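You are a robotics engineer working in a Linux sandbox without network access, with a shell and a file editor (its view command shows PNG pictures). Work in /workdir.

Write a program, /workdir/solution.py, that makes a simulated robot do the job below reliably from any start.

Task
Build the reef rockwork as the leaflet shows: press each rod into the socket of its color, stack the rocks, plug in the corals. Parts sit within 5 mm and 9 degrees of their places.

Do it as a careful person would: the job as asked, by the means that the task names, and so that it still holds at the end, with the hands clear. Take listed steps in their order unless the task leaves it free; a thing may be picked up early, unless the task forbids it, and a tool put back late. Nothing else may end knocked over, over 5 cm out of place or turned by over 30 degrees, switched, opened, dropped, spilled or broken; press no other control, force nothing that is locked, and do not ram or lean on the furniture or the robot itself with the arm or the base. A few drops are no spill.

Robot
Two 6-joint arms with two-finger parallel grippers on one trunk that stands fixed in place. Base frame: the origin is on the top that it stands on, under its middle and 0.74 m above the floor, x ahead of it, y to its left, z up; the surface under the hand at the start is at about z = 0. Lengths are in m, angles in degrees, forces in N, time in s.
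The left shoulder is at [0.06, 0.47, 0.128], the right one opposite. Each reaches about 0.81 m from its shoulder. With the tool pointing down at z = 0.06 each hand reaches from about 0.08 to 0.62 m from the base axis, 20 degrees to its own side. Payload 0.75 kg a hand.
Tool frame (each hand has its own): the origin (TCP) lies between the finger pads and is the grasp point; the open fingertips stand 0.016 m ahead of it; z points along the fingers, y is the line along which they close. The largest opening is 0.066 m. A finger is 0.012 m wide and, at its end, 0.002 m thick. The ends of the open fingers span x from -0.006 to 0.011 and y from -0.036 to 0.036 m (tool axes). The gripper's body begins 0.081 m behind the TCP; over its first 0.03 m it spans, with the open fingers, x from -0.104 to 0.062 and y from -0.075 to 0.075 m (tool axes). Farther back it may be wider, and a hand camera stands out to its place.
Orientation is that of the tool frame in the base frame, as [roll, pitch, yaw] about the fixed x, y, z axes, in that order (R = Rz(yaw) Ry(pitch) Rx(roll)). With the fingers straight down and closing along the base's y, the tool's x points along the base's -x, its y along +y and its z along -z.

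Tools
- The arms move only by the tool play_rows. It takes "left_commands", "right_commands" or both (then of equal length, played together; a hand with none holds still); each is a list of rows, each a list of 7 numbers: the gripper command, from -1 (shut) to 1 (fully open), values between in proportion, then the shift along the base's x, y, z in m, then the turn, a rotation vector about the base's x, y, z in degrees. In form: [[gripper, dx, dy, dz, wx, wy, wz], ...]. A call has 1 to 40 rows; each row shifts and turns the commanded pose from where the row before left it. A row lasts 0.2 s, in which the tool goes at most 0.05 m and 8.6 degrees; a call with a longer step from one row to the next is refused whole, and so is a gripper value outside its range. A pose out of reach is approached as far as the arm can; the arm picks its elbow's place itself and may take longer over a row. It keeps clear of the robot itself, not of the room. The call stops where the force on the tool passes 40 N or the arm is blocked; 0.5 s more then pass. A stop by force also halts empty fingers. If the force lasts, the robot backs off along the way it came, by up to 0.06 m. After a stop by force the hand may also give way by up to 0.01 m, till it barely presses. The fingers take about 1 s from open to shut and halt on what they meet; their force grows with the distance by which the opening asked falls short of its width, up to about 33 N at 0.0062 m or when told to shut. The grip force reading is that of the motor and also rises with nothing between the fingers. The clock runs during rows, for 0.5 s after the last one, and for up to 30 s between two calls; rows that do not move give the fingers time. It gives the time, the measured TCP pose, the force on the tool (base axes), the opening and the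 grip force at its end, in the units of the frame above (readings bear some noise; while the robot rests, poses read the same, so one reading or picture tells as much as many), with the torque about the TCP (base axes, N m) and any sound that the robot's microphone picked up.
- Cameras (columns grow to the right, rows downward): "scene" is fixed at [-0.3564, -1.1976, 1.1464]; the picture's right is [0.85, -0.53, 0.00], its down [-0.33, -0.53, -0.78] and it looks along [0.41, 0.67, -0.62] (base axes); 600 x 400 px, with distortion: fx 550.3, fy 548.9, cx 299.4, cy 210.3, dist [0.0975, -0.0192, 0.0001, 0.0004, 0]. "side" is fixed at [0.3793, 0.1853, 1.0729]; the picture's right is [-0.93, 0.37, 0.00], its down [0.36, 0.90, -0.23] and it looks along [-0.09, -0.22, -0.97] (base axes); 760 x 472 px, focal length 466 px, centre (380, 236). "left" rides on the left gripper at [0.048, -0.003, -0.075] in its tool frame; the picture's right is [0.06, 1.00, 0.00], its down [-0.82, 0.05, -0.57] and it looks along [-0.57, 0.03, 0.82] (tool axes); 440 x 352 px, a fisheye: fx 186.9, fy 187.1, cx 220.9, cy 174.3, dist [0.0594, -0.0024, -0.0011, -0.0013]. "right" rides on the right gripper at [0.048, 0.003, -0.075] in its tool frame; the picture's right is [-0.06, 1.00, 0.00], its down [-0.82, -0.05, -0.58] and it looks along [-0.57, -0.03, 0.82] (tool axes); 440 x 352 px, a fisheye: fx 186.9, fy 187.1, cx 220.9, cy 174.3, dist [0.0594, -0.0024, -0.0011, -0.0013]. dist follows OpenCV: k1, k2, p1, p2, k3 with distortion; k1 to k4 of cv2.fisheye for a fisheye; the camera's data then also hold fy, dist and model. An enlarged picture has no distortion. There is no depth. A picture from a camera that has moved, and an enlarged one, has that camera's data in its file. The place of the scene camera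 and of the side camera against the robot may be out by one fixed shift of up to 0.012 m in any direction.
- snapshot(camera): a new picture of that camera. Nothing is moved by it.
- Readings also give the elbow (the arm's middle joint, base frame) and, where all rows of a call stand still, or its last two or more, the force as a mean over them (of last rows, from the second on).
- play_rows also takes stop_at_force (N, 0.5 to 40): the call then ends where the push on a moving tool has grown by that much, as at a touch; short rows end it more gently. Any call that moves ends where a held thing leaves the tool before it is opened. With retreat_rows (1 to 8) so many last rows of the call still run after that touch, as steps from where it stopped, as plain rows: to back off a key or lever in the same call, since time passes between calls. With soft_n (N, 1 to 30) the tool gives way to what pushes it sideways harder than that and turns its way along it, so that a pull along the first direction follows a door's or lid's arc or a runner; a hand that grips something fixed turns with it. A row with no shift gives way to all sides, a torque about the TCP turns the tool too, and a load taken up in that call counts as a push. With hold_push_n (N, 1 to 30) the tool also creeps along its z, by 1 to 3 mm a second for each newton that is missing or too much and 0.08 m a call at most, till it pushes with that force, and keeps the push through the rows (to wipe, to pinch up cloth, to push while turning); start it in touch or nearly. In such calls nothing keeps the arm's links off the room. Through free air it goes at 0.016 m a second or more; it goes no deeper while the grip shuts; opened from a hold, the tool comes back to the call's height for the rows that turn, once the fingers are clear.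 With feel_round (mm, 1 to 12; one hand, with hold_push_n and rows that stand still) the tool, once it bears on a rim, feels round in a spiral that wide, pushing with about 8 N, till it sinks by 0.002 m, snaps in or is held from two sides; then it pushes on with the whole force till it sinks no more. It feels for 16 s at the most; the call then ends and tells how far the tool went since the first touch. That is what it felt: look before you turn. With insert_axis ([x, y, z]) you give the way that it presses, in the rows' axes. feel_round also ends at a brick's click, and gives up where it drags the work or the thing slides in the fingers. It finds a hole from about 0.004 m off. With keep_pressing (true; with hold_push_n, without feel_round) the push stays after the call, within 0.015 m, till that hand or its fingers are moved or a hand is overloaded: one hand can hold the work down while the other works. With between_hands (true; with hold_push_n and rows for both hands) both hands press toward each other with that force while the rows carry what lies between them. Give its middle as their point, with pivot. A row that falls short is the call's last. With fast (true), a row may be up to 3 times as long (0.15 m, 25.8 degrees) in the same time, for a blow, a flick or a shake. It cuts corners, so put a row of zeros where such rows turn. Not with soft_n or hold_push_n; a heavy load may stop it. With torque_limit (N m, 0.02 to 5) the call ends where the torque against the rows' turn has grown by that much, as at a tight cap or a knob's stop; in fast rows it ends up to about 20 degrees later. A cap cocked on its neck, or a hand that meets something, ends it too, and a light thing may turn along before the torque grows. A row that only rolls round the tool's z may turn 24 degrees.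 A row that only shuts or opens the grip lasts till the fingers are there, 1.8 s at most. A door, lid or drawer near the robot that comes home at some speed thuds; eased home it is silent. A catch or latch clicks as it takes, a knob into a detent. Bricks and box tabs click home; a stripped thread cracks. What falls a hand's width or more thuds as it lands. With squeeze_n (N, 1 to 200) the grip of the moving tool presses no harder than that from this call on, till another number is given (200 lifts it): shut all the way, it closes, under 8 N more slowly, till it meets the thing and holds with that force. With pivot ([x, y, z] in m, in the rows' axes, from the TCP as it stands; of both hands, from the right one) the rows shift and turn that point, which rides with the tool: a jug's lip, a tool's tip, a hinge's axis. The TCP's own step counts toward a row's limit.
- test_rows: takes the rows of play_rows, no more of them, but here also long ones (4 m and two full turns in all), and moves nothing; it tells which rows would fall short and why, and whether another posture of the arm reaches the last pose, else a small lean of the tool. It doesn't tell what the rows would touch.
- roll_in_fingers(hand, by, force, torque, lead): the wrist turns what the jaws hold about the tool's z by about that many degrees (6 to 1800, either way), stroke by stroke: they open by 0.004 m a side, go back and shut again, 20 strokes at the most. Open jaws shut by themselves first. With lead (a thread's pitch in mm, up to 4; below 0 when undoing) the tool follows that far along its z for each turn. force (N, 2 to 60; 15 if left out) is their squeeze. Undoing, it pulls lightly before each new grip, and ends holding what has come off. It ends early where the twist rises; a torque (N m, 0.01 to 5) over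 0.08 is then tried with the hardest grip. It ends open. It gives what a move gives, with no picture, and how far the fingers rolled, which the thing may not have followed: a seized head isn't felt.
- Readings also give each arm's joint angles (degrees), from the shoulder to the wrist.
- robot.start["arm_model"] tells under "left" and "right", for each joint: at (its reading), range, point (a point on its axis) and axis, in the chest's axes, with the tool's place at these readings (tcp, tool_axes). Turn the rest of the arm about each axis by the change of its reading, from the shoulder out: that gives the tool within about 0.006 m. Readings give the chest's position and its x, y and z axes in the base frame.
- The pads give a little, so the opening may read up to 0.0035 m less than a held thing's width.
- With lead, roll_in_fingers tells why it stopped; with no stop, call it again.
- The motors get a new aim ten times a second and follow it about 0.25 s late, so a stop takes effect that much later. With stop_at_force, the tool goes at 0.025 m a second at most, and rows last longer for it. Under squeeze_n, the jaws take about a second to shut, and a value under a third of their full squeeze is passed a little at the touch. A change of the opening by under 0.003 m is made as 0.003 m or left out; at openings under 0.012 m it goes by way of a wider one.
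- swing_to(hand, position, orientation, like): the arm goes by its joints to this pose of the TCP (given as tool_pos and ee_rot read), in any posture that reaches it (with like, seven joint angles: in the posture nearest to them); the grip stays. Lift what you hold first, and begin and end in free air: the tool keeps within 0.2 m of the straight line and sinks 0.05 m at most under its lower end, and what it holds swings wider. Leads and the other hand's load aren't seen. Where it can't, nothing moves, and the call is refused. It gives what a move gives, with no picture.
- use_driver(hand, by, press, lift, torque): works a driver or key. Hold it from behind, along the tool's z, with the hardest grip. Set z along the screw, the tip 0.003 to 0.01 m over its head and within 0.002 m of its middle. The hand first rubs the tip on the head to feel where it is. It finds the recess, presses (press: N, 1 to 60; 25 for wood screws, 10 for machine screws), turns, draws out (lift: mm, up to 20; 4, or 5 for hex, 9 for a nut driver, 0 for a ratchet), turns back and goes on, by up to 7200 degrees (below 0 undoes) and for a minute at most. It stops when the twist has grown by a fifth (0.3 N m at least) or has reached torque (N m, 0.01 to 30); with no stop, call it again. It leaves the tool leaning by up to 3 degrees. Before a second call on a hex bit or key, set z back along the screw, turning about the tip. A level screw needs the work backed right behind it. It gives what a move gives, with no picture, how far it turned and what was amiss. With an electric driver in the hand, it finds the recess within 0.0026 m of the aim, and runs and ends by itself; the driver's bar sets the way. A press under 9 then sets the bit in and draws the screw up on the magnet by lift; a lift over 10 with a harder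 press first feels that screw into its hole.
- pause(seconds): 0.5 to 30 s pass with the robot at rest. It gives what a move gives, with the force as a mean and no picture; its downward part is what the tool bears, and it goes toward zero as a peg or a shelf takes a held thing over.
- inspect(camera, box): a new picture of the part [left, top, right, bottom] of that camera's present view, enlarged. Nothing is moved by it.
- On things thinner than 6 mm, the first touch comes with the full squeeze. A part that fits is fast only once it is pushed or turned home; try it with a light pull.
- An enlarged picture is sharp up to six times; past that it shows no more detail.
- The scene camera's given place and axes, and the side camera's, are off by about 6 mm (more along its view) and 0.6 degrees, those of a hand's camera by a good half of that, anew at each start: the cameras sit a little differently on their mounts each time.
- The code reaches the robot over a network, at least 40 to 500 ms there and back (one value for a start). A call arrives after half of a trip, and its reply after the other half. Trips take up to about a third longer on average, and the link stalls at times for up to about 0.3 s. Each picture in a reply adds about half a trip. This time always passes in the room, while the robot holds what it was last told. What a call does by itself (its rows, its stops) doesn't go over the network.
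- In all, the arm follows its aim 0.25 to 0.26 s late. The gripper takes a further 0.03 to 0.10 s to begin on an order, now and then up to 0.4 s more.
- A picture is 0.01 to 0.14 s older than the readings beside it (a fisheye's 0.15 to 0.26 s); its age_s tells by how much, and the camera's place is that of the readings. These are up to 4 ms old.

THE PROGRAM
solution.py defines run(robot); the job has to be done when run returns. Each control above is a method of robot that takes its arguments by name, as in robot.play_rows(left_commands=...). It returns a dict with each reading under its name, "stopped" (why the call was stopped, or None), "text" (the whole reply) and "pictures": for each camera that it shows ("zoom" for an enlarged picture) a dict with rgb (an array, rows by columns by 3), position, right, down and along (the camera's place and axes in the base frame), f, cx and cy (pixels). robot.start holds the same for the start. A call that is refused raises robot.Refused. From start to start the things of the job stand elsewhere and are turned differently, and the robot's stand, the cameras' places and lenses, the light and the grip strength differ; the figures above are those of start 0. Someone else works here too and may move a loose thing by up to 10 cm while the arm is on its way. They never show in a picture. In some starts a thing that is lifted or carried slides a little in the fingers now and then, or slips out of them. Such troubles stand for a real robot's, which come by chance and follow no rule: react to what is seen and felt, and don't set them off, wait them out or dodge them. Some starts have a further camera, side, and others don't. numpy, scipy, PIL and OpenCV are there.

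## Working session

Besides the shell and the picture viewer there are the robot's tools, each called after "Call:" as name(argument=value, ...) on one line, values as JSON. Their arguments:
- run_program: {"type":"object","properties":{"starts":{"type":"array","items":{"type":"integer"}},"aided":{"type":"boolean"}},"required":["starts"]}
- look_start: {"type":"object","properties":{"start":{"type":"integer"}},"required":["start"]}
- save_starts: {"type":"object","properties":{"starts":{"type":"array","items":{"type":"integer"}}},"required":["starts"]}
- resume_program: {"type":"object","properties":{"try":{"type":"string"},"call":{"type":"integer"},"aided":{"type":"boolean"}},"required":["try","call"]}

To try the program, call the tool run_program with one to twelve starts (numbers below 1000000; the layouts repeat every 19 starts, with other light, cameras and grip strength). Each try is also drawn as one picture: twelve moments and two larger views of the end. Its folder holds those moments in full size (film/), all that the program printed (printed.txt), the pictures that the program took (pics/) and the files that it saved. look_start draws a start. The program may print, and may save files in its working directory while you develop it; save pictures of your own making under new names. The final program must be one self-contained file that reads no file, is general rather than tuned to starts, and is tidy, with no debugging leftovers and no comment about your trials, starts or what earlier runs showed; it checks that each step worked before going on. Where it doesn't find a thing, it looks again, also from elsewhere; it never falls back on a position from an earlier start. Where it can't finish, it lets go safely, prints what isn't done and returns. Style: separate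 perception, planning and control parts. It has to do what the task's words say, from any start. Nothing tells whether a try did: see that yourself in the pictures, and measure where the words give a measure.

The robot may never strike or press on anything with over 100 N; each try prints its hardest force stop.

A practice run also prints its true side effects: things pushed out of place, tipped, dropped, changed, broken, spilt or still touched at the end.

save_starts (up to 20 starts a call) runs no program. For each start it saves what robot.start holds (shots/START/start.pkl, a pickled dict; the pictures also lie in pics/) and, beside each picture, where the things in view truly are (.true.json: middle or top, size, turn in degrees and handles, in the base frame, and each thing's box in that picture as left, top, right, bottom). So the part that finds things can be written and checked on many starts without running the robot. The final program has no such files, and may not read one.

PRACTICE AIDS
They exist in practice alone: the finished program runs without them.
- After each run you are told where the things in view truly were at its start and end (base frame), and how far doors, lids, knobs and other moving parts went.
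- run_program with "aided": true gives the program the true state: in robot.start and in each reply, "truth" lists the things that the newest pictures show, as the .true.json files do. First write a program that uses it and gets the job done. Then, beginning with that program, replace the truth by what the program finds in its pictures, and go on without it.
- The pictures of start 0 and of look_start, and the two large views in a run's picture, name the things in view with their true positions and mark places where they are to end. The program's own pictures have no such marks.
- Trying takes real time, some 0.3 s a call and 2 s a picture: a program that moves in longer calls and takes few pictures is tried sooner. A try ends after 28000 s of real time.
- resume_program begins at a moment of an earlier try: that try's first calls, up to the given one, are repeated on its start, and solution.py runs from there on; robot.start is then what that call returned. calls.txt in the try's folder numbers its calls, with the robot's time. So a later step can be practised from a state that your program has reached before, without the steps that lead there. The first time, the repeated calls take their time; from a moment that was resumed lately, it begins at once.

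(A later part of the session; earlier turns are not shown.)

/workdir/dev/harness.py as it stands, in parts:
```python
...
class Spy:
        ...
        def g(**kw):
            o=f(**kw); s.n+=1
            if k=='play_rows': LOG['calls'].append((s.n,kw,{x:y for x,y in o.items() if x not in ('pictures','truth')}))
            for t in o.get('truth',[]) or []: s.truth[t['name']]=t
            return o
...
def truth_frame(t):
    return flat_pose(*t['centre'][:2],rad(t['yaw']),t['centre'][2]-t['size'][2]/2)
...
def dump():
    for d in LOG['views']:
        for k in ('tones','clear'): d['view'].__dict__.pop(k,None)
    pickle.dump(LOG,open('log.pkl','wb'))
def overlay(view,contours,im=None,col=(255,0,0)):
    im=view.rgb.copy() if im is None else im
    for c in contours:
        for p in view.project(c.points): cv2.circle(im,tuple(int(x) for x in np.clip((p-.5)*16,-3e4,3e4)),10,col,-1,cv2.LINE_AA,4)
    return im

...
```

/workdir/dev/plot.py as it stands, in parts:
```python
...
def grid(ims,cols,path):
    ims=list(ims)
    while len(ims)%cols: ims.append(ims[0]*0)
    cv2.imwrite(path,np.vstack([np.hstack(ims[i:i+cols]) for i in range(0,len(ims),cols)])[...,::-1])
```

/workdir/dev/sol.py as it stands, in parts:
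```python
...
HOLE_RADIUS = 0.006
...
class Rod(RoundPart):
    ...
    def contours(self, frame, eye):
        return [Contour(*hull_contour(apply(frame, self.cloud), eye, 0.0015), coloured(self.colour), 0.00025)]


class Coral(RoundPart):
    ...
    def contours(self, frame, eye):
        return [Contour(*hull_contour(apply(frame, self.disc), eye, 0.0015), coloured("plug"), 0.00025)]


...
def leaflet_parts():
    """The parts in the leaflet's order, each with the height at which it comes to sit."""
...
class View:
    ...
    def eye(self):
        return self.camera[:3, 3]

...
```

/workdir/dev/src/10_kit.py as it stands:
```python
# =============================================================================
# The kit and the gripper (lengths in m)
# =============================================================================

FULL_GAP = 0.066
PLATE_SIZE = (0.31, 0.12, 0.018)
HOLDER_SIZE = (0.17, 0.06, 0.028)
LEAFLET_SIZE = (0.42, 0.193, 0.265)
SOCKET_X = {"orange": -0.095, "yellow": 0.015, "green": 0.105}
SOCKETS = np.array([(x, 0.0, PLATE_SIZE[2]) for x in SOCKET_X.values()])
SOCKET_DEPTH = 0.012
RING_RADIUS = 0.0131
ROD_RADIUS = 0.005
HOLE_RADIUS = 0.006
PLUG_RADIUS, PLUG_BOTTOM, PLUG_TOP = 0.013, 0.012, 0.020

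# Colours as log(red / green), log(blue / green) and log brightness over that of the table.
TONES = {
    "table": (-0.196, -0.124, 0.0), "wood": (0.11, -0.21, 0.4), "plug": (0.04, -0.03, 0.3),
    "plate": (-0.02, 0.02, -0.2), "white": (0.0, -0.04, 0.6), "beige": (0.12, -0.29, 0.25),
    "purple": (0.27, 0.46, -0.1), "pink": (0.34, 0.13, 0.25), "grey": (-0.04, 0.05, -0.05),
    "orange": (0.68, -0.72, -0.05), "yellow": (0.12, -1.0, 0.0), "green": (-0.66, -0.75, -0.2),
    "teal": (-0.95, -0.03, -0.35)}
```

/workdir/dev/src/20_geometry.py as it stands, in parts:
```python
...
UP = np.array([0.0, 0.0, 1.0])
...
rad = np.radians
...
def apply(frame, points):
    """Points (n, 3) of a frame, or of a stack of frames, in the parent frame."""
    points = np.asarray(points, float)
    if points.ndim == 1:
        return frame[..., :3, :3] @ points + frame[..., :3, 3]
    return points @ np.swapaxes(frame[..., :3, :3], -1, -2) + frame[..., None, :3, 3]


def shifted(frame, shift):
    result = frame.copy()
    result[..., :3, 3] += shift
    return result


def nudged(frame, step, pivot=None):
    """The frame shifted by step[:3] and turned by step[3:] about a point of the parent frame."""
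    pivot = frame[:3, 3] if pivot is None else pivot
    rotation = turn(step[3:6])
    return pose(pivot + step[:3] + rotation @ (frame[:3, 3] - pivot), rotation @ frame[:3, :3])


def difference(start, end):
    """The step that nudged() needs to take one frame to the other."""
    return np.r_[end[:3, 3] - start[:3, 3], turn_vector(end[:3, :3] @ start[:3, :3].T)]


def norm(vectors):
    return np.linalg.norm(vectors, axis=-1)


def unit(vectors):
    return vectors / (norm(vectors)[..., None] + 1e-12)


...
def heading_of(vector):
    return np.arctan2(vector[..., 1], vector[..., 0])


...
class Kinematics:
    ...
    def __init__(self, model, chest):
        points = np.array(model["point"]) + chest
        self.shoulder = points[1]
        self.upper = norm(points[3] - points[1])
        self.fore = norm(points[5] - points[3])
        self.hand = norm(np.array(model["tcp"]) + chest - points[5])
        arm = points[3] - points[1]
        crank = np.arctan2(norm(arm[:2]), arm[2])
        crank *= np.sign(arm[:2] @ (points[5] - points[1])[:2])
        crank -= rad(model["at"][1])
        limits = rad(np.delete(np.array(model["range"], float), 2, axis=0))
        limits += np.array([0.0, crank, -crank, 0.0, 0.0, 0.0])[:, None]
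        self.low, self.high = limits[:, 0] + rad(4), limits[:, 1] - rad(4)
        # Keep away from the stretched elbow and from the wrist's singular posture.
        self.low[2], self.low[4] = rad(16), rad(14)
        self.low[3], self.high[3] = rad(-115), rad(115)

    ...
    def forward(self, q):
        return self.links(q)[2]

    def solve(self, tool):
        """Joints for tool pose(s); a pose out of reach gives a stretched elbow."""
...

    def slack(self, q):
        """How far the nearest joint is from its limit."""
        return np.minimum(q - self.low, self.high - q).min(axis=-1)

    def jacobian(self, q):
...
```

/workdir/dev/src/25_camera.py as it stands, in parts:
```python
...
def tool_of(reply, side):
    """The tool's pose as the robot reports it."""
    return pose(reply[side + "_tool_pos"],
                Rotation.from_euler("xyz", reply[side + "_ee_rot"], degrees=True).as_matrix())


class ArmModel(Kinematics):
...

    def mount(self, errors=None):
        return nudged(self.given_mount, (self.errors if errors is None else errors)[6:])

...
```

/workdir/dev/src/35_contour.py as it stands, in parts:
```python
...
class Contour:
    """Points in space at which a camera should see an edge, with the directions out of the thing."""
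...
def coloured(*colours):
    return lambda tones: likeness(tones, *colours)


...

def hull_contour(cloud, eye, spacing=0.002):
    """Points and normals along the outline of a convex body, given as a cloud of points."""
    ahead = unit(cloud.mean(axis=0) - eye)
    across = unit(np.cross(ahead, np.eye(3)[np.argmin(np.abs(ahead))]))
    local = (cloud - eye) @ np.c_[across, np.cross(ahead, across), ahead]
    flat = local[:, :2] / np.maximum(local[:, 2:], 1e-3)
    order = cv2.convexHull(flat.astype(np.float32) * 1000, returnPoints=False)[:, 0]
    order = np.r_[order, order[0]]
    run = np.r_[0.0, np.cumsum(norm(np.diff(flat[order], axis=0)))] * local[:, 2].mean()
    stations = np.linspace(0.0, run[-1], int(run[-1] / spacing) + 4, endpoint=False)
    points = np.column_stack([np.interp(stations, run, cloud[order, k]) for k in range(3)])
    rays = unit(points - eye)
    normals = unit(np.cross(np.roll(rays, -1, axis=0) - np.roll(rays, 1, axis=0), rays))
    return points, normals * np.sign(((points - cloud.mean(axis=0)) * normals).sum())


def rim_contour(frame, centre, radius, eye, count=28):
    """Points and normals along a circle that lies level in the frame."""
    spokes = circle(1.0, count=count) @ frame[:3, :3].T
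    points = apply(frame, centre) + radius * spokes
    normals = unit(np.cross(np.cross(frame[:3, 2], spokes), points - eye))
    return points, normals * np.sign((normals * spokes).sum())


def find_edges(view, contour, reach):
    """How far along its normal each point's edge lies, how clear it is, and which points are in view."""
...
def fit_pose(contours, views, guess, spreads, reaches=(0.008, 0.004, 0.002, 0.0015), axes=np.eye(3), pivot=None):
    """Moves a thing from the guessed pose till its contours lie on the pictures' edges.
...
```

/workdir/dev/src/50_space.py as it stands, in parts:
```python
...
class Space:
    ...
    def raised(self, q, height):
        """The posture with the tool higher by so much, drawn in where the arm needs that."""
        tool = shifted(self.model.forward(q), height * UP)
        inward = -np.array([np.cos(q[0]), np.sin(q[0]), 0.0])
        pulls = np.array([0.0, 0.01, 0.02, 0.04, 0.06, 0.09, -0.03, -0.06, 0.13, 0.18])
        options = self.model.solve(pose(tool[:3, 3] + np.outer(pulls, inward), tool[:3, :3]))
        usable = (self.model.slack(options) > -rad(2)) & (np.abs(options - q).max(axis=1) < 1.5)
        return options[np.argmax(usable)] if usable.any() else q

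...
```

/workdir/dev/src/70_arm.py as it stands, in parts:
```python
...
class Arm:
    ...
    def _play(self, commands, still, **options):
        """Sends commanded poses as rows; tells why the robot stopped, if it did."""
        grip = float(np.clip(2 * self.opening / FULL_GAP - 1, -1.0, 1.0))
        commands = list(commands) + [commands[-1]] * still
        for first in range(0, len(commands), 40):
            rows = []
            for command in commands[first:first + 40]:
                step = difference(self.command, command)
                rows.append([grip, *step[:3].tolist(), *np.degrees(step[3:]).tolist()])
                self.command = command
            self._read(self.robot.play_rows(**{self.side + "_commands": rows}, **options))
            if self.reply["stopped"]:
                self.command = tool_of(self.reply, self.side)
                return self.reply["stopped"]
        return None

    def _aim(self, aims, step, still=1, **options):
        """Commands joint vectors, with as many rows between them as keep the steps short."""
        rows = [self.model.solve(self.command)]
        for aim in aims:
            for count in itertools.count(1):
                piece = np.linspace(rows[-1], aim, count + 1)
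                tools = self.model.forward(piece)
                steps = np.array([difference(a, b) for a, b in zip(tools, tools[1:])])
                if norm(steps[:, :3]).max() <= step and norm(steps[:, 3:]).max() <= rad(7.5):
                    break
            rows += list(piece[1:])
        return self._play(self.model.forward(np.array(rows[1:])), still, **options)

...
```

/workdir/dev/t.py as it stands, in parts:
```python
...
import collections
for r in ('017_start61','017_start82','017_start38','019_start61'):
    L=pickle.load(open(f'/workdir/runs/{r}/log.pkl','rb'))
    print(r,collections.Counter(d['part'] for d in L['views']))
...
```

View /tmp/a.png

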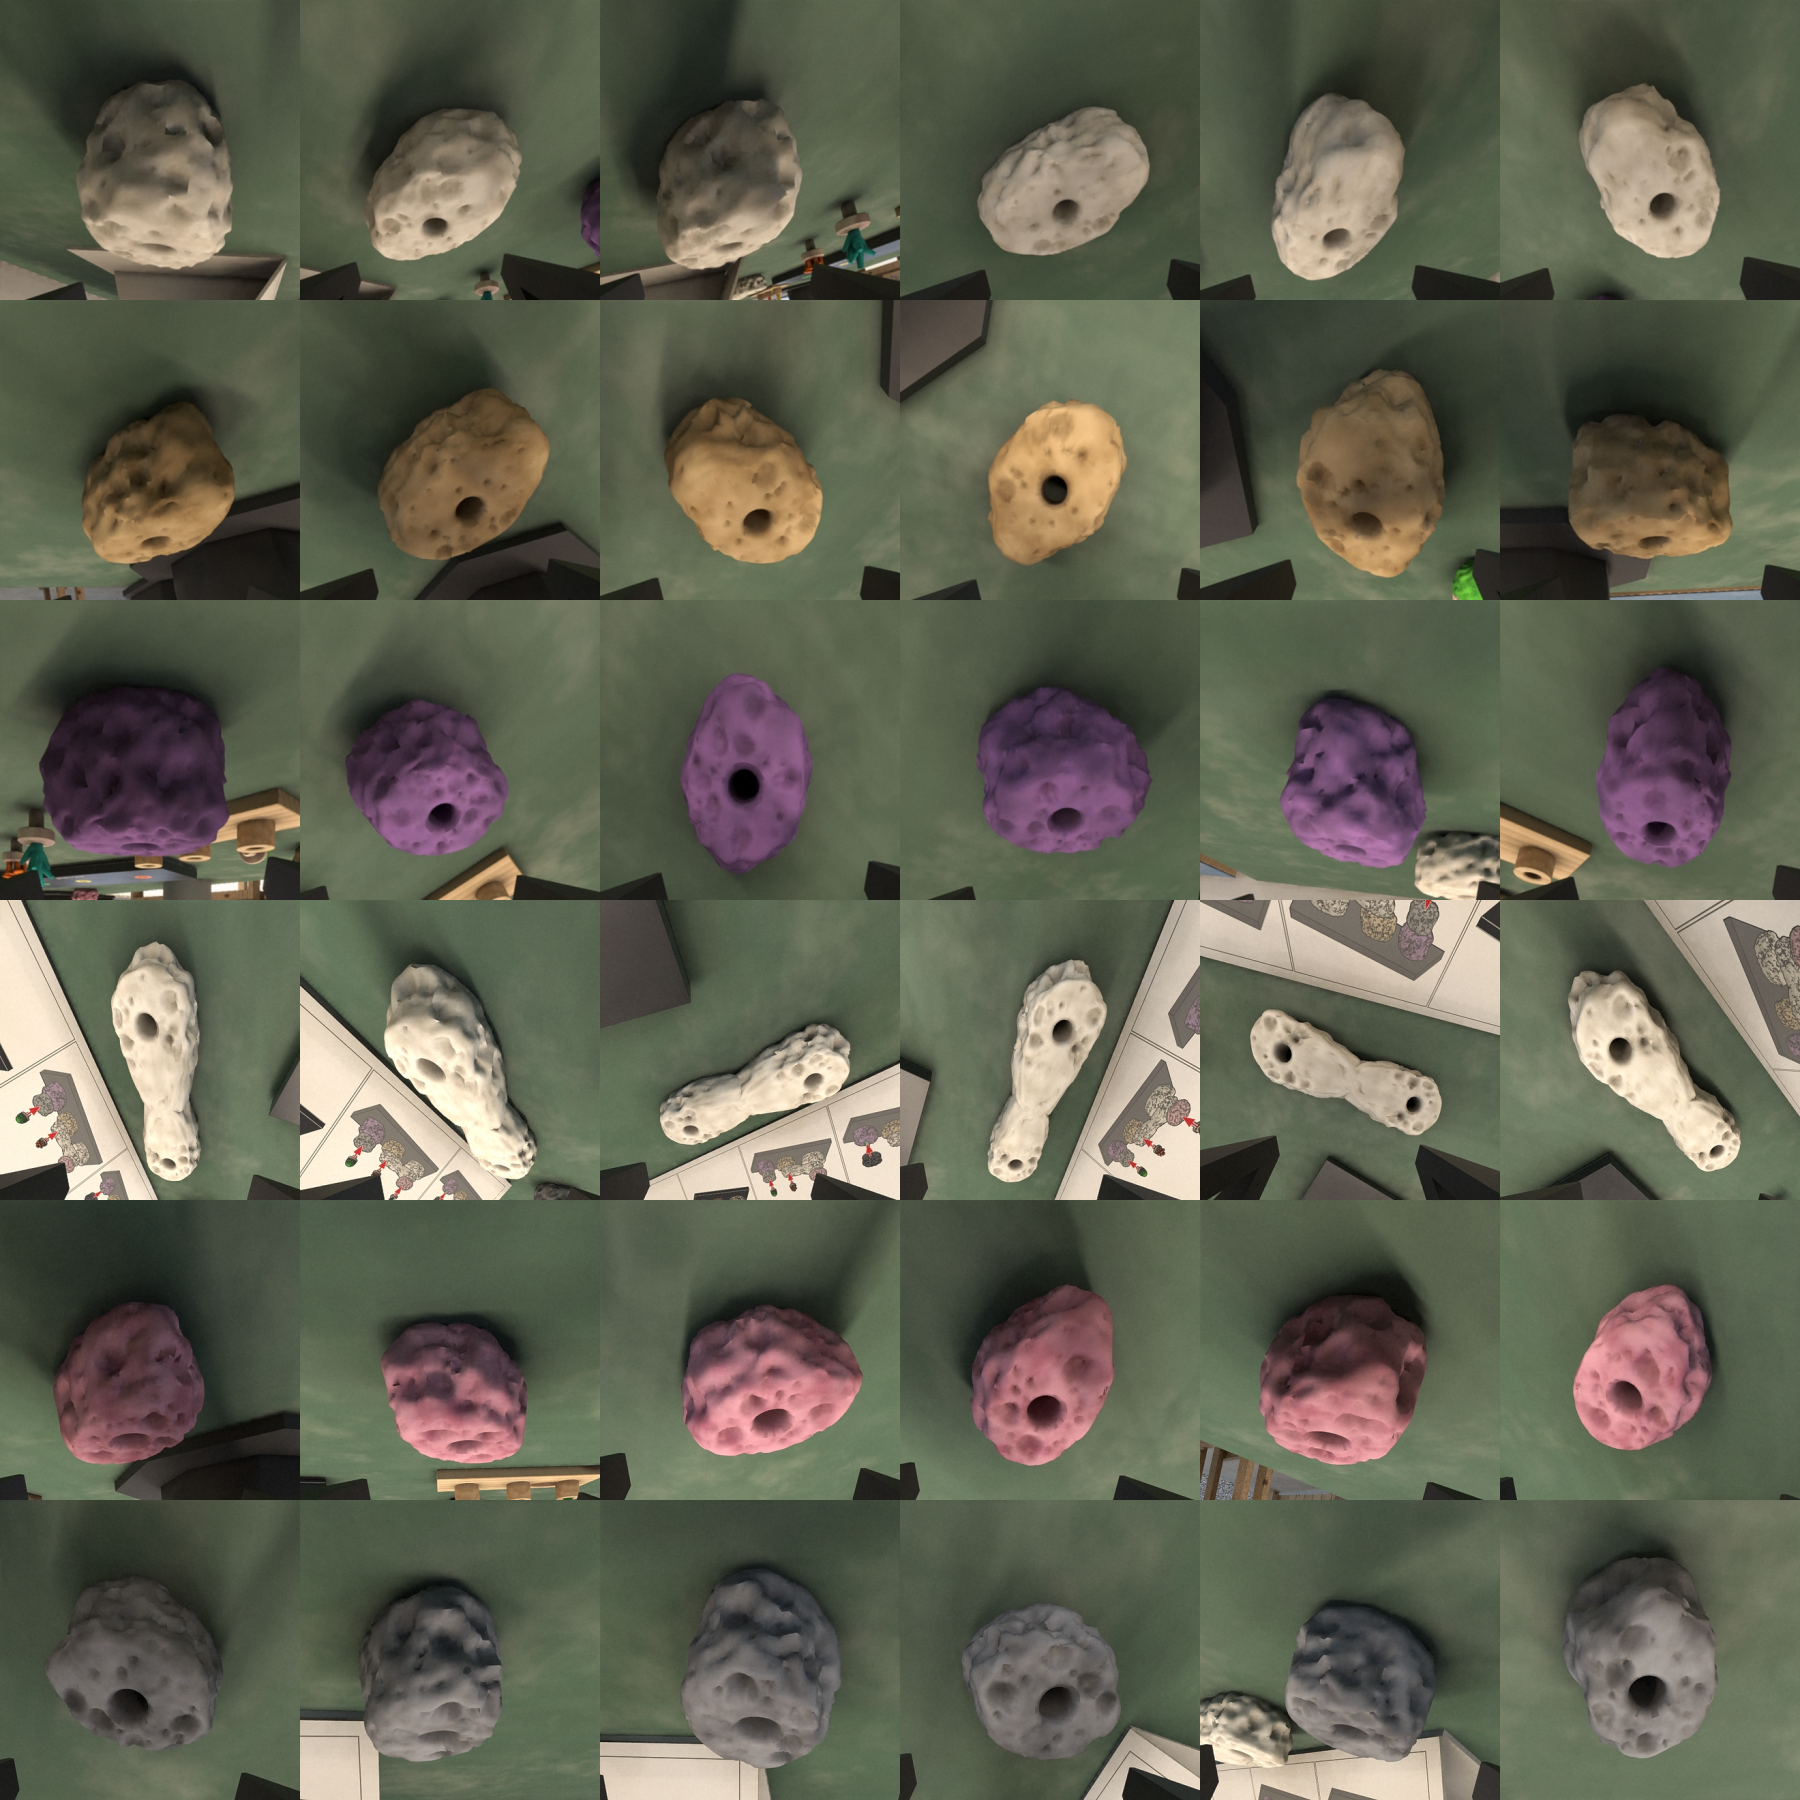

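```bash
cd /workdir/dev; python3 - <<'E'
import re
def sub(f,a,b):
    s=open('src/'+f).read(); assert a in s,(f,a); open('src/'+f,'w').write(s.replace(a,b))
sub('20_geometry.py','''        self.low, self.high = limits[:, 0] + rad(4), limits[:, 1] - rad(4)
''','''        self.stops = limits.T
        self.low, self.high = limits[:, 0] + rad(4), limits[:, 1] - rad(4)
''')
sub('25_camera.py','''    def mount(self, errors=None):''','''    def slack(self, q):
        return super().slack(q - self.offsets)

    def mount(self, errors=None):''')
sub('50_space.py','self.model.slack(options) > -rad(2)','self.model.slack(options) > min(0.0, self.model.slack(q))')
sub('70_arm.py','''            if self.reply["stopped"]:
                self.command = tool_of(self.reply, self.side)
                return self.reply["stopped"]
''','''            if self.reply["stopped"]:
                self.command = tool_of(self.reply, self.side)
                return self.reply["stopped"]
            if "out of reach" in self.reply["text"]:
                self.command = self.model.forward(self.motors + self.sag + self.sense * self.friction)
                return "out of reach"
''')
sub('70_arm.py','''        for aim in aims:
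            for count''','''        for aim in np.clip(aims, self.model.stops[0] + rad(0.7), self.model.stops[1] - rad(0.7)):
            for count''')
s=open('src/35_contour.py').read()
s=s.replace('''def rim_contour(''','''def outermost(cloud, eye, count):
    """Numbers of the points of a densely sampled, star-shaped body that lie on its outline."""
    flat = flattened(cloud, eye)[0]
    flat -= flat.mean(axis=0)
    flat = flat @ np.linalg.cholesky(np.linalg.inv(flat.T @ flat))
    sectors = np.floor((heading_of(flat) / (2 * np.pi) % 1.0) * count)
    order = np.lexsort((norm(flat), sectors))
    return order[np.r_[np.diff(sectors[order]) > 0, True]]


def loop_contour(points, eye):
    """The points of a closed outline with their normals."""
    rays = unit(points - eye)
    normals = unit(np.cross(gaussian_filter1d(rays, 1.2, axis=0, order=1, mode="wrap"), rays))
    return points, normals * np.sign(((points - points.mean(axis=0)) * normals).sum())


def rim_contour(''')
a=s.index('def hull_contour'); b=s.index('def outermost')
s=s[:a]+'''def flattened(cloud, eye):
    """The points as seen from the eye, and their mean distance."""
    ahead = unit(cloud.mean(axis=0) - eye)
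    across = unit(np.cross(ahead, np.eye(3)[np.argmin(np.abs(ahead))]))
    local = (cloud - eye) @ np.c_[across, np.cross(ahead, across), ahead]
    return local[:, :2] / np.maximum(local[:, 2:], 1e-3), local[:, 2].mean()


def hull_contour(cloud, eye, spacing=0.002):
    """Points and normals along the outline of a convex body, given as a cloud of points."""
    flat, distance = flattened(cloud, eye)
    order = cv2.convexHull(flat.astype(np.float32) * 1000, returnPoints=False)[:, 0]
    order = np.r_[order, order[0]]
    run = np.r_[0.0, np.cumsum(norm(np.diff(flat[order], axis=0)))] * distance
    stations = np.linspace(0.0, run[-1], int(run[-1] / spacing) + 4, endpoint=False)
    return loop_contour(np.column_stack([np.interp(stations, run, cloud[order, k]) for k in range(3)]), eye)


'''+s[b:]
open('src/35_contour.py','w').write(s)
E
python3 build.py
cat > learn.py <<'E'
# learns radius tables of the rocks from the shape views
from harness import *
from plot import grid
from scipy.interpolate import CubicSpline
NA=32; LEV=np.array([0,.14,.36,.62,.85,1.])
AZ=np.arange(256)*2*np.pi/256; ZS=np.linspace(0,1,21)
WA=CubicSpline(np.arange(NA+1)*2*np.pi/NA,np.eye(NA)[np.r_[np.arange(NA),0]],bc_type='periodic')(AZ)
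WZ=np.array([np.interp(ZS,LEV,e) for e in np.eye(len(LEV))]).T
W=np.einsum('zl,an->zaln',WZ,WA).reshape(len(ZS)*256,-1)
runs=('017_start61','017_start82','017_start38','019_start61')
Ls=[pickle.load(open(f'/workdir/runs/{r}/log.pkl','rb'))['views'] for r in runs]
out={}; ims=[]
for part in leaflet_parts()[3:9]:
    D=np.tile(np.c_[np.cos(AZ),np.sin(AZ),0*AZ]*part.size/2,(len(ZS),1)); B=np.repeat(ZS,256)[:,None]*UP*part.height
    T=np.repeat([.8,.9,.97,.97,.9,.8],NA)*1.
    if 'arch' in part.name: T*=np.tile(1-.35*np.abs(np.sin(np.arange(NA)*2*np.pi/NA))**6,len(LEV))
    data=[[d for d in L if d['part']==part.name] for L in Ls]
    frames=[truth_frame(ds[0]['truth'][part.name]) for ds in data]
    for ds in data:
        if any(d['truth'][part.name]['centre']!=ds[0]['truth'][part.name]['centre'] for d in ds): print('moved',part.name)
    f0=[f.copy() for f in frames]
    for i,ds in enumerate(data): frames[i]=fit_pose(lambda f,e:part.contours(f,e)[:1],[d['view'] for d in ds],frames[i],(.01,.01,.004,0,0,0),(.012,.008,.004)).frame
    nv=sum(map(len,data)); vs=np.zeros((nv,3)); nT=len(T); hr=np.array([HOLE_RADIUS])
    I=np.eye(nT).reshape(len(LEV),NA,nT)
    S=np.vstack([(np.roll(I,1,1)-2*I+np.roll(I,-1,1)).reshape(-1,nT)/.08,
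       np.diff(np.diff(I,axis=0)/np.diff(LEV)[:,None,None],axis=0).reshape(-1,nT)/.6])
    for it,reach in enumerate([.008,.008,.006,.005,.004,.004,.003,.003,.002,.002,.002,.002,.0015,.0015]):
        cloud=B+D*(W@T)[:,None]; A=[];y=[];w=[];k=0;N=nT+24+3*nv+1; kinds=[]
        for i,ds in enumerate(data):
            for d in ds:
                v=d['view']; f=shifted(frames[i],vs[k]); c=apply(f,cloud); idx=outermost(c,v.eye,110)
                cs=[Contour(*loop_contour(c[idx],v.eye),coloured(part.colour),0)]
                if unit(v.eye-f[:3,3])[2]>.75: cs+=[Contour(*rim_contour(f,h,hr[0],v.eye),dark,0) for h in part.holes]
                for j,con in enumerate(cs):
                    o,cl,sh=find_edges(v,con,min(reach,.004) if j else reach); a=np.zeros((len(o),N)); n=con.normals
                    if j==0: a[:,:nT]=W[idx]*((D[idx]@f[:3,:3].T)*n).sum(1)[:,None]
                    else: a[:,-1]=(unit(con.points-con.points.mean(0))*n).sum(1)
                    a[:,nT+6*i:nT+6*i+6]=np.c_[n,np.cross(con.points-f[:3,3],n)]; a[:,nT+24+3*k:nT+27+3*k]=n
                    A.append(a);y.append(o);w.append(np.clip(2.5*cl-.3,0,1)*sh); kinds+=[j>0]*len(o)
                k+=1
        A=np.vstack(A);y=np.concatenate(y);w=np.concatenate(w); sp=max(.0004,reach/5); kinds=np.array(kinds)
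        P=np.zeros((N,N)); g=np.zeros(N); P[:nT,:nT]=S.T@S+np.eye(nT)*3; g[:nT]=-S.T@S@T
        for i in range(4):
            pr=1/np.array([.01,.01,.003,.01,.01,.008])**2; s=slice(nT+6*i,nT+6*i+6); P[s,s]=np.diag(pr); g[s]=-pr*difference(f0[i],frames[i])
        s=slice(nT+24,N-1); P[s,s]=np.eye(3*nv)/.0004**2; g[s]=-vs.ravel()/.0004**2; P[-1,-1]=1e6
        x=np.zeros(N)
        for wd in (5,3,2):
            ww=.3*w/sp**2/(1+((y-A@x)/(wd*sp))**2)**2; x=np.linalg.solve(P+A.T*ww@A,g+A.T*ww@y)
        T=T+x[:nT]; vs+=x[nT+24:-1].reshape(-1,3); hr+=x[-1]
        frames=[nudged(frames[i],x[nT+6*i:nT+6*i+6]) for i in range(4)]
    r=np.abs(y-A@x)*1e3; ok=w>.5
    print(part.name,'outline',np.percentile(r[ok&~kinds],[50,90]),ok[~kinds].mean().round(2),'hole',np.percentile(r[ok&kinds],[50,90]),hr*1e3,'viewshift',vs.std()*1e3,'bbox',cloud.min(0)*1e3,cloud.max(0)*1e3)
    for i in range(4): e=difference(f0[i],frames[i]); print('   ',e[:3]*1e3,np.degrees(e[3:]))
    out[part.name]=T.reshape(len(LEV),NA); k=0; out[part.name,'frames']=frames
    for i,ds in enumerate(data):
        for j,d in enumerate(ds):
            v=d['view']; f=shifted(frames[i],vs[k]); k+=1
            if (i,j) in ((0,1),(0,6),(1,3),(1,8),(3,4)):
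                c=apply(f,cloud); cs=[Contour(*loop_contour(c[outermost(c,v.eye,110)],v.eye),0,0)]+[Contour(*rim_contour(f,h,hr[0],v.eye),dark,0) for h in part.holes]
                ims.append(cv2.resize(overlay(v,cs),(330,330),interpolation=cv2.INTER_AREA))
    for ds in data:
        for d in ds: d['view'].__dict__.pop('tones',None)
pickle.dump(out,open('shapes.pkl','wb')); grid(ims,5,'/tmp/a.png')
E
time python3 learn.py
```

```text
white rock outline [0.2  0.63] 0.81 hole [0.09 0.29] [6.04] viewshift 0.18510323042315935 bbox [-43.93 -29.06   0.  ] [45.38 28.17 42.  ]
    [ 1.92  4.   -2.41] [ 0.04  0.25 -0.13]
    [-6.3   0.25 -2.03] [ 0.47  0.81 -0.07]
    [ 2.13 -0.51 -2.28] [-0.59 -0.04  0.33]
    [ 2.    4.25 -2.07] [ 0.    0.25 -0.14]
beige rock outline [0.19 0.59] 0.95 hole [0.12 0.39] [6.19] viewshift 0.208449734577153 bbox [-37.08 -28.73   0.  ] [39.17 26.95 42.  ]
    [ 2.1   2.68 -0.87] [ 0.62 -0.24 -0.11]
    [-5.13 -0.41 -2.63] [ 0.24 -0.39 -0.14]
    [ 2.72  1.14 -1.39] [ 0.54 -0.19  0.19]
    [ 2.26  2.78 -0.72] [ 0.55 -0.17 -0.07]
purple rock outline [0.22 0.69] 0.99 hole [0.14 0.53] [6.3] viewshift 0.2089722437193919 bbox [-38.44 -25.9    0.  ] [36.96 27.48 50.  ]
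    [ 0.99  0.98 -0.39] [ 0.77 -0.2  -0.05]
    [-6.96 -0.52 -2.52] [ 0.39 -0.45 -0.12]
    [ 3.28  0.43 -1.58] [ 0.46 -0.69 -0.31]
    [ 1.21  0.99 -0.14] [ 0.76 -0.11 -0.03]
long arch rock outline [0.23 0.82] 0.85 hole [0.12 0.33] [6.37] viewshift 0.2219185142230635 bbox [-83.93 -25.37   0.  ] [83.9  25.34 30.  ]
    [4.65 1.65 0.31] [ 0.19 -0.2   0.46]
    [-0.57 -1.3  -0.4 ] [-0.13 -0.06 -0.6 ]
    [ 2.55  0.26 -1.06] [-0.09 -0.32  0.35]
    [4.73 1.7  0.21] [ 0.16 -0.25  0.45]
pink rock outline [0.16 0.45] 1.0 hole [0.21 0.48] [6.37] viewshift 0.18188427235114707 bbox [-32.97 -23.3    0.  ] [33.87 24.85 32.  ]
    [ 6.63  1.22 -1.58] [-0.2  -0.16  0.11]
    [-2.36 -1.16 -1.06] [ 0.04 -0.27 -0.31]
    [ 2.82 -1.32 -0.59] [0.09 0.13 0.13]
    [ 6.83  1.2  -1.57] [-0.21 -0.14  0.12]
grey rock outline [0.19 0.6 ] 0.97 hole [0.17 0.48] [6.32] viewshift 0.20488328848662288 bbox [-30.38 -24.     0.  ] [29.4  25.43 36.  ]
    [ 5.61  0.61 -1.09] [0.26 0.14 0.1 ]
    [-0.13 -1.07 -1.06] [ 0.14 -0.03 -0.23]
    [ 3.25 -0.6  -0.99] [ 0.12 -0.1   0.37]
    [ 5.75  0.74 -1.01] [0.2  0.1  0.17]
real	0m27.716s
user	0m41.682s
sys	0m0.667s
```

View /tmp/a.png

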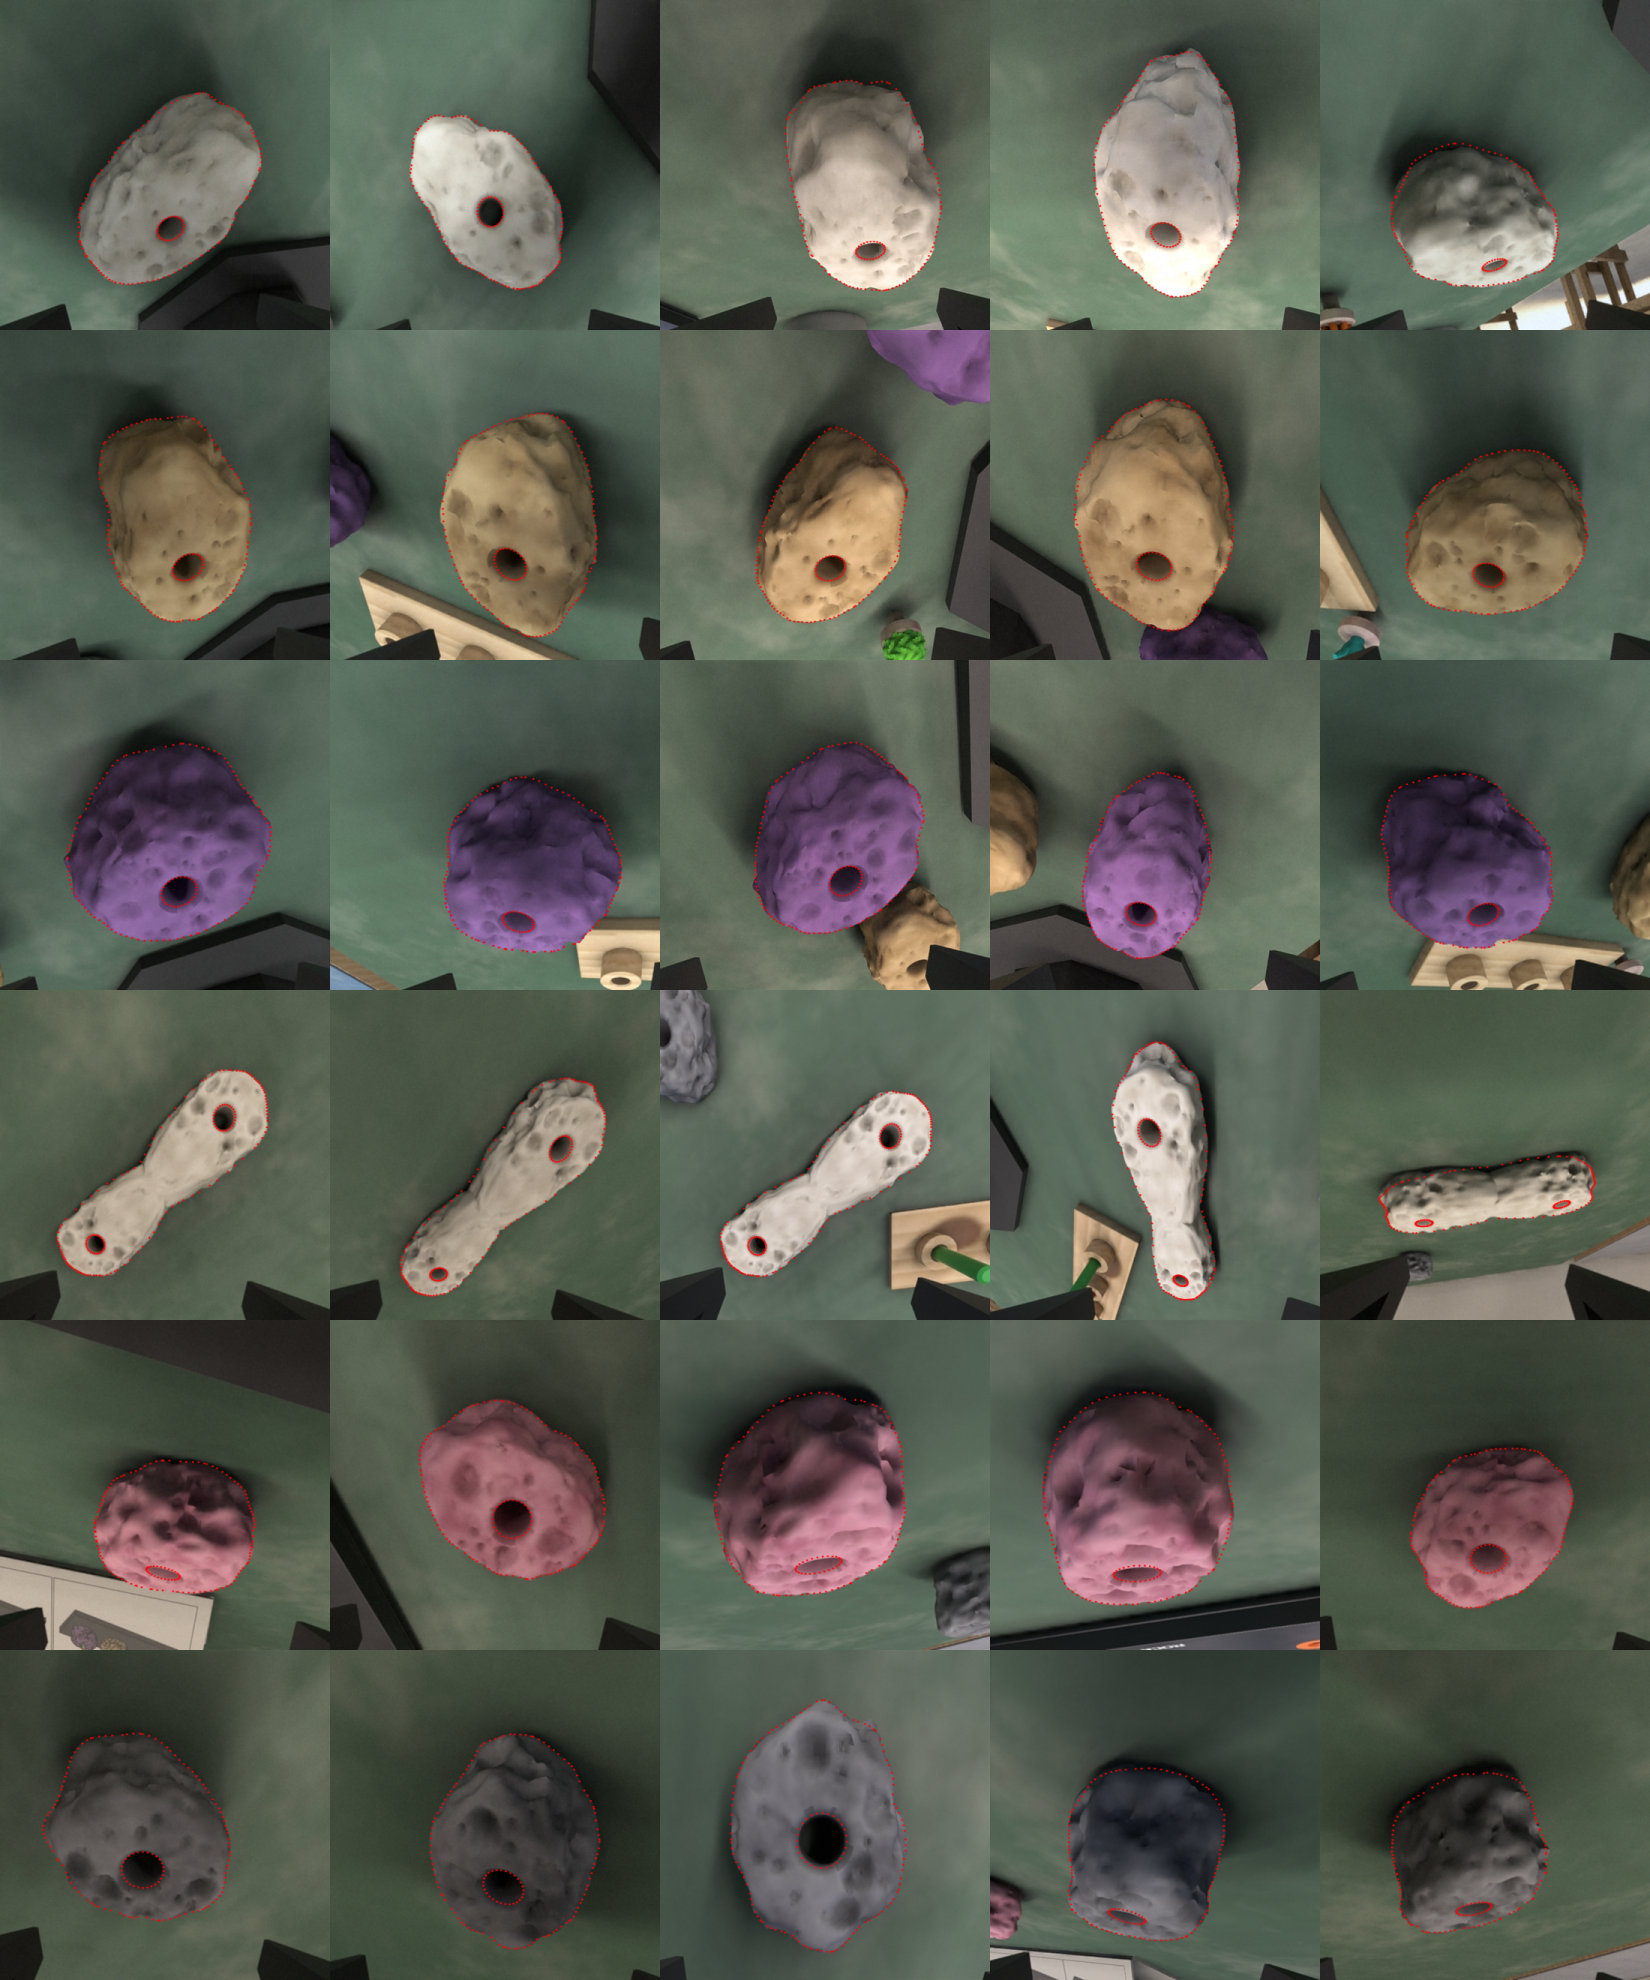

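```bash
cd /workdir/dev
python3 - <<'E'
import pickle,numpy as np
o=pickle.load(open('shapes.pkl','rb'))
s='''
# Each rock's outline at six levels: 32 radii round it, in 1/200 of its half size (hexadecimal).
ROCK_LEVELS = (0.0, 0.14, 0.36, 0.62, 0.85, 1.0)
ROCK_OUTLINES = {
'''
for n,T in o.items():
    if isinstance(n,str):
        print(n,T.min(),T.max())
        s+=f'    "{n}":\n'+'\n'.join('        "'+bytes(np.clip(np.round(r*200),0,255).astype(np.uint8)).hex()+'"' for r in T)+',\n'
s=s[:-2]+'}\n'
k=open('src/10_kit.py').read().replace('HOLE_RADIUS = 0.006\n','HOLE_RADIUS = 0.0063\n')
open('src/10_kit.py','w').write(k+s)
E
cat > t.py <<'E'
from harness import *
from plot import grid
ims=[]
L=pickle.load(open('/workdir/runs/017_start82/log.pkl','rb'))
for n in ('teal staghorn coral','orange polyp coral','green brain coral'):
    V=[d['view'] for d in L['views'] if d['part']==n]
    ims+=[cv2.resize(v.rgb,(330,330),interpolation=cv2.INTER_AREA) for v in V[:5]]
V=[d['view'] for d in L['views'] if d['part']=='holder']
ims+=[cv2.resize(v.rgb,(330,330),interpolation=cv2.INTER_AREA) for v in V[:5]]
L=pickle.load(open('/workdir/runs/017_start38/log.pkl','rb'))
V=[d['view'] for d in L['views'] if d['part']=='green brain coral']
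ims+=[cv2.resize(v.rgb,(330,330),interpolation=cv2.INTER_AREA) for v in V[:5]]
grid(ims,5,'/tmp/a.png')
ims=[]
L=pickle.load(open('/workdir/runs/016_start334/log.pkl','rb'))
for n in ('orange rod','white rock','teal staghorn coral','green brain coral'):
    V=[d['view'] for d in L['views'] if d['part']==n]
    ims+=[cv2.resize(v.rgb,(300,300),interpolation=cv2.INTER_AREA) for v in V[:6]]
grid(ims,6,'/tmp/b.png')
E
python3 t.py
```

```text
white rock 0.594591956038146 1.0478391679244095
beige rock 0.6067332422198429 1.0493293207162706
purple rock 0.6588331807631514 1.0850950270330015
long arch rock 0.30124946000796754 1.2183873120690738
pink rock 0.6313483606232414 1.045845182926149
grey rock 0.645266569682935 1.0443111682148412
```

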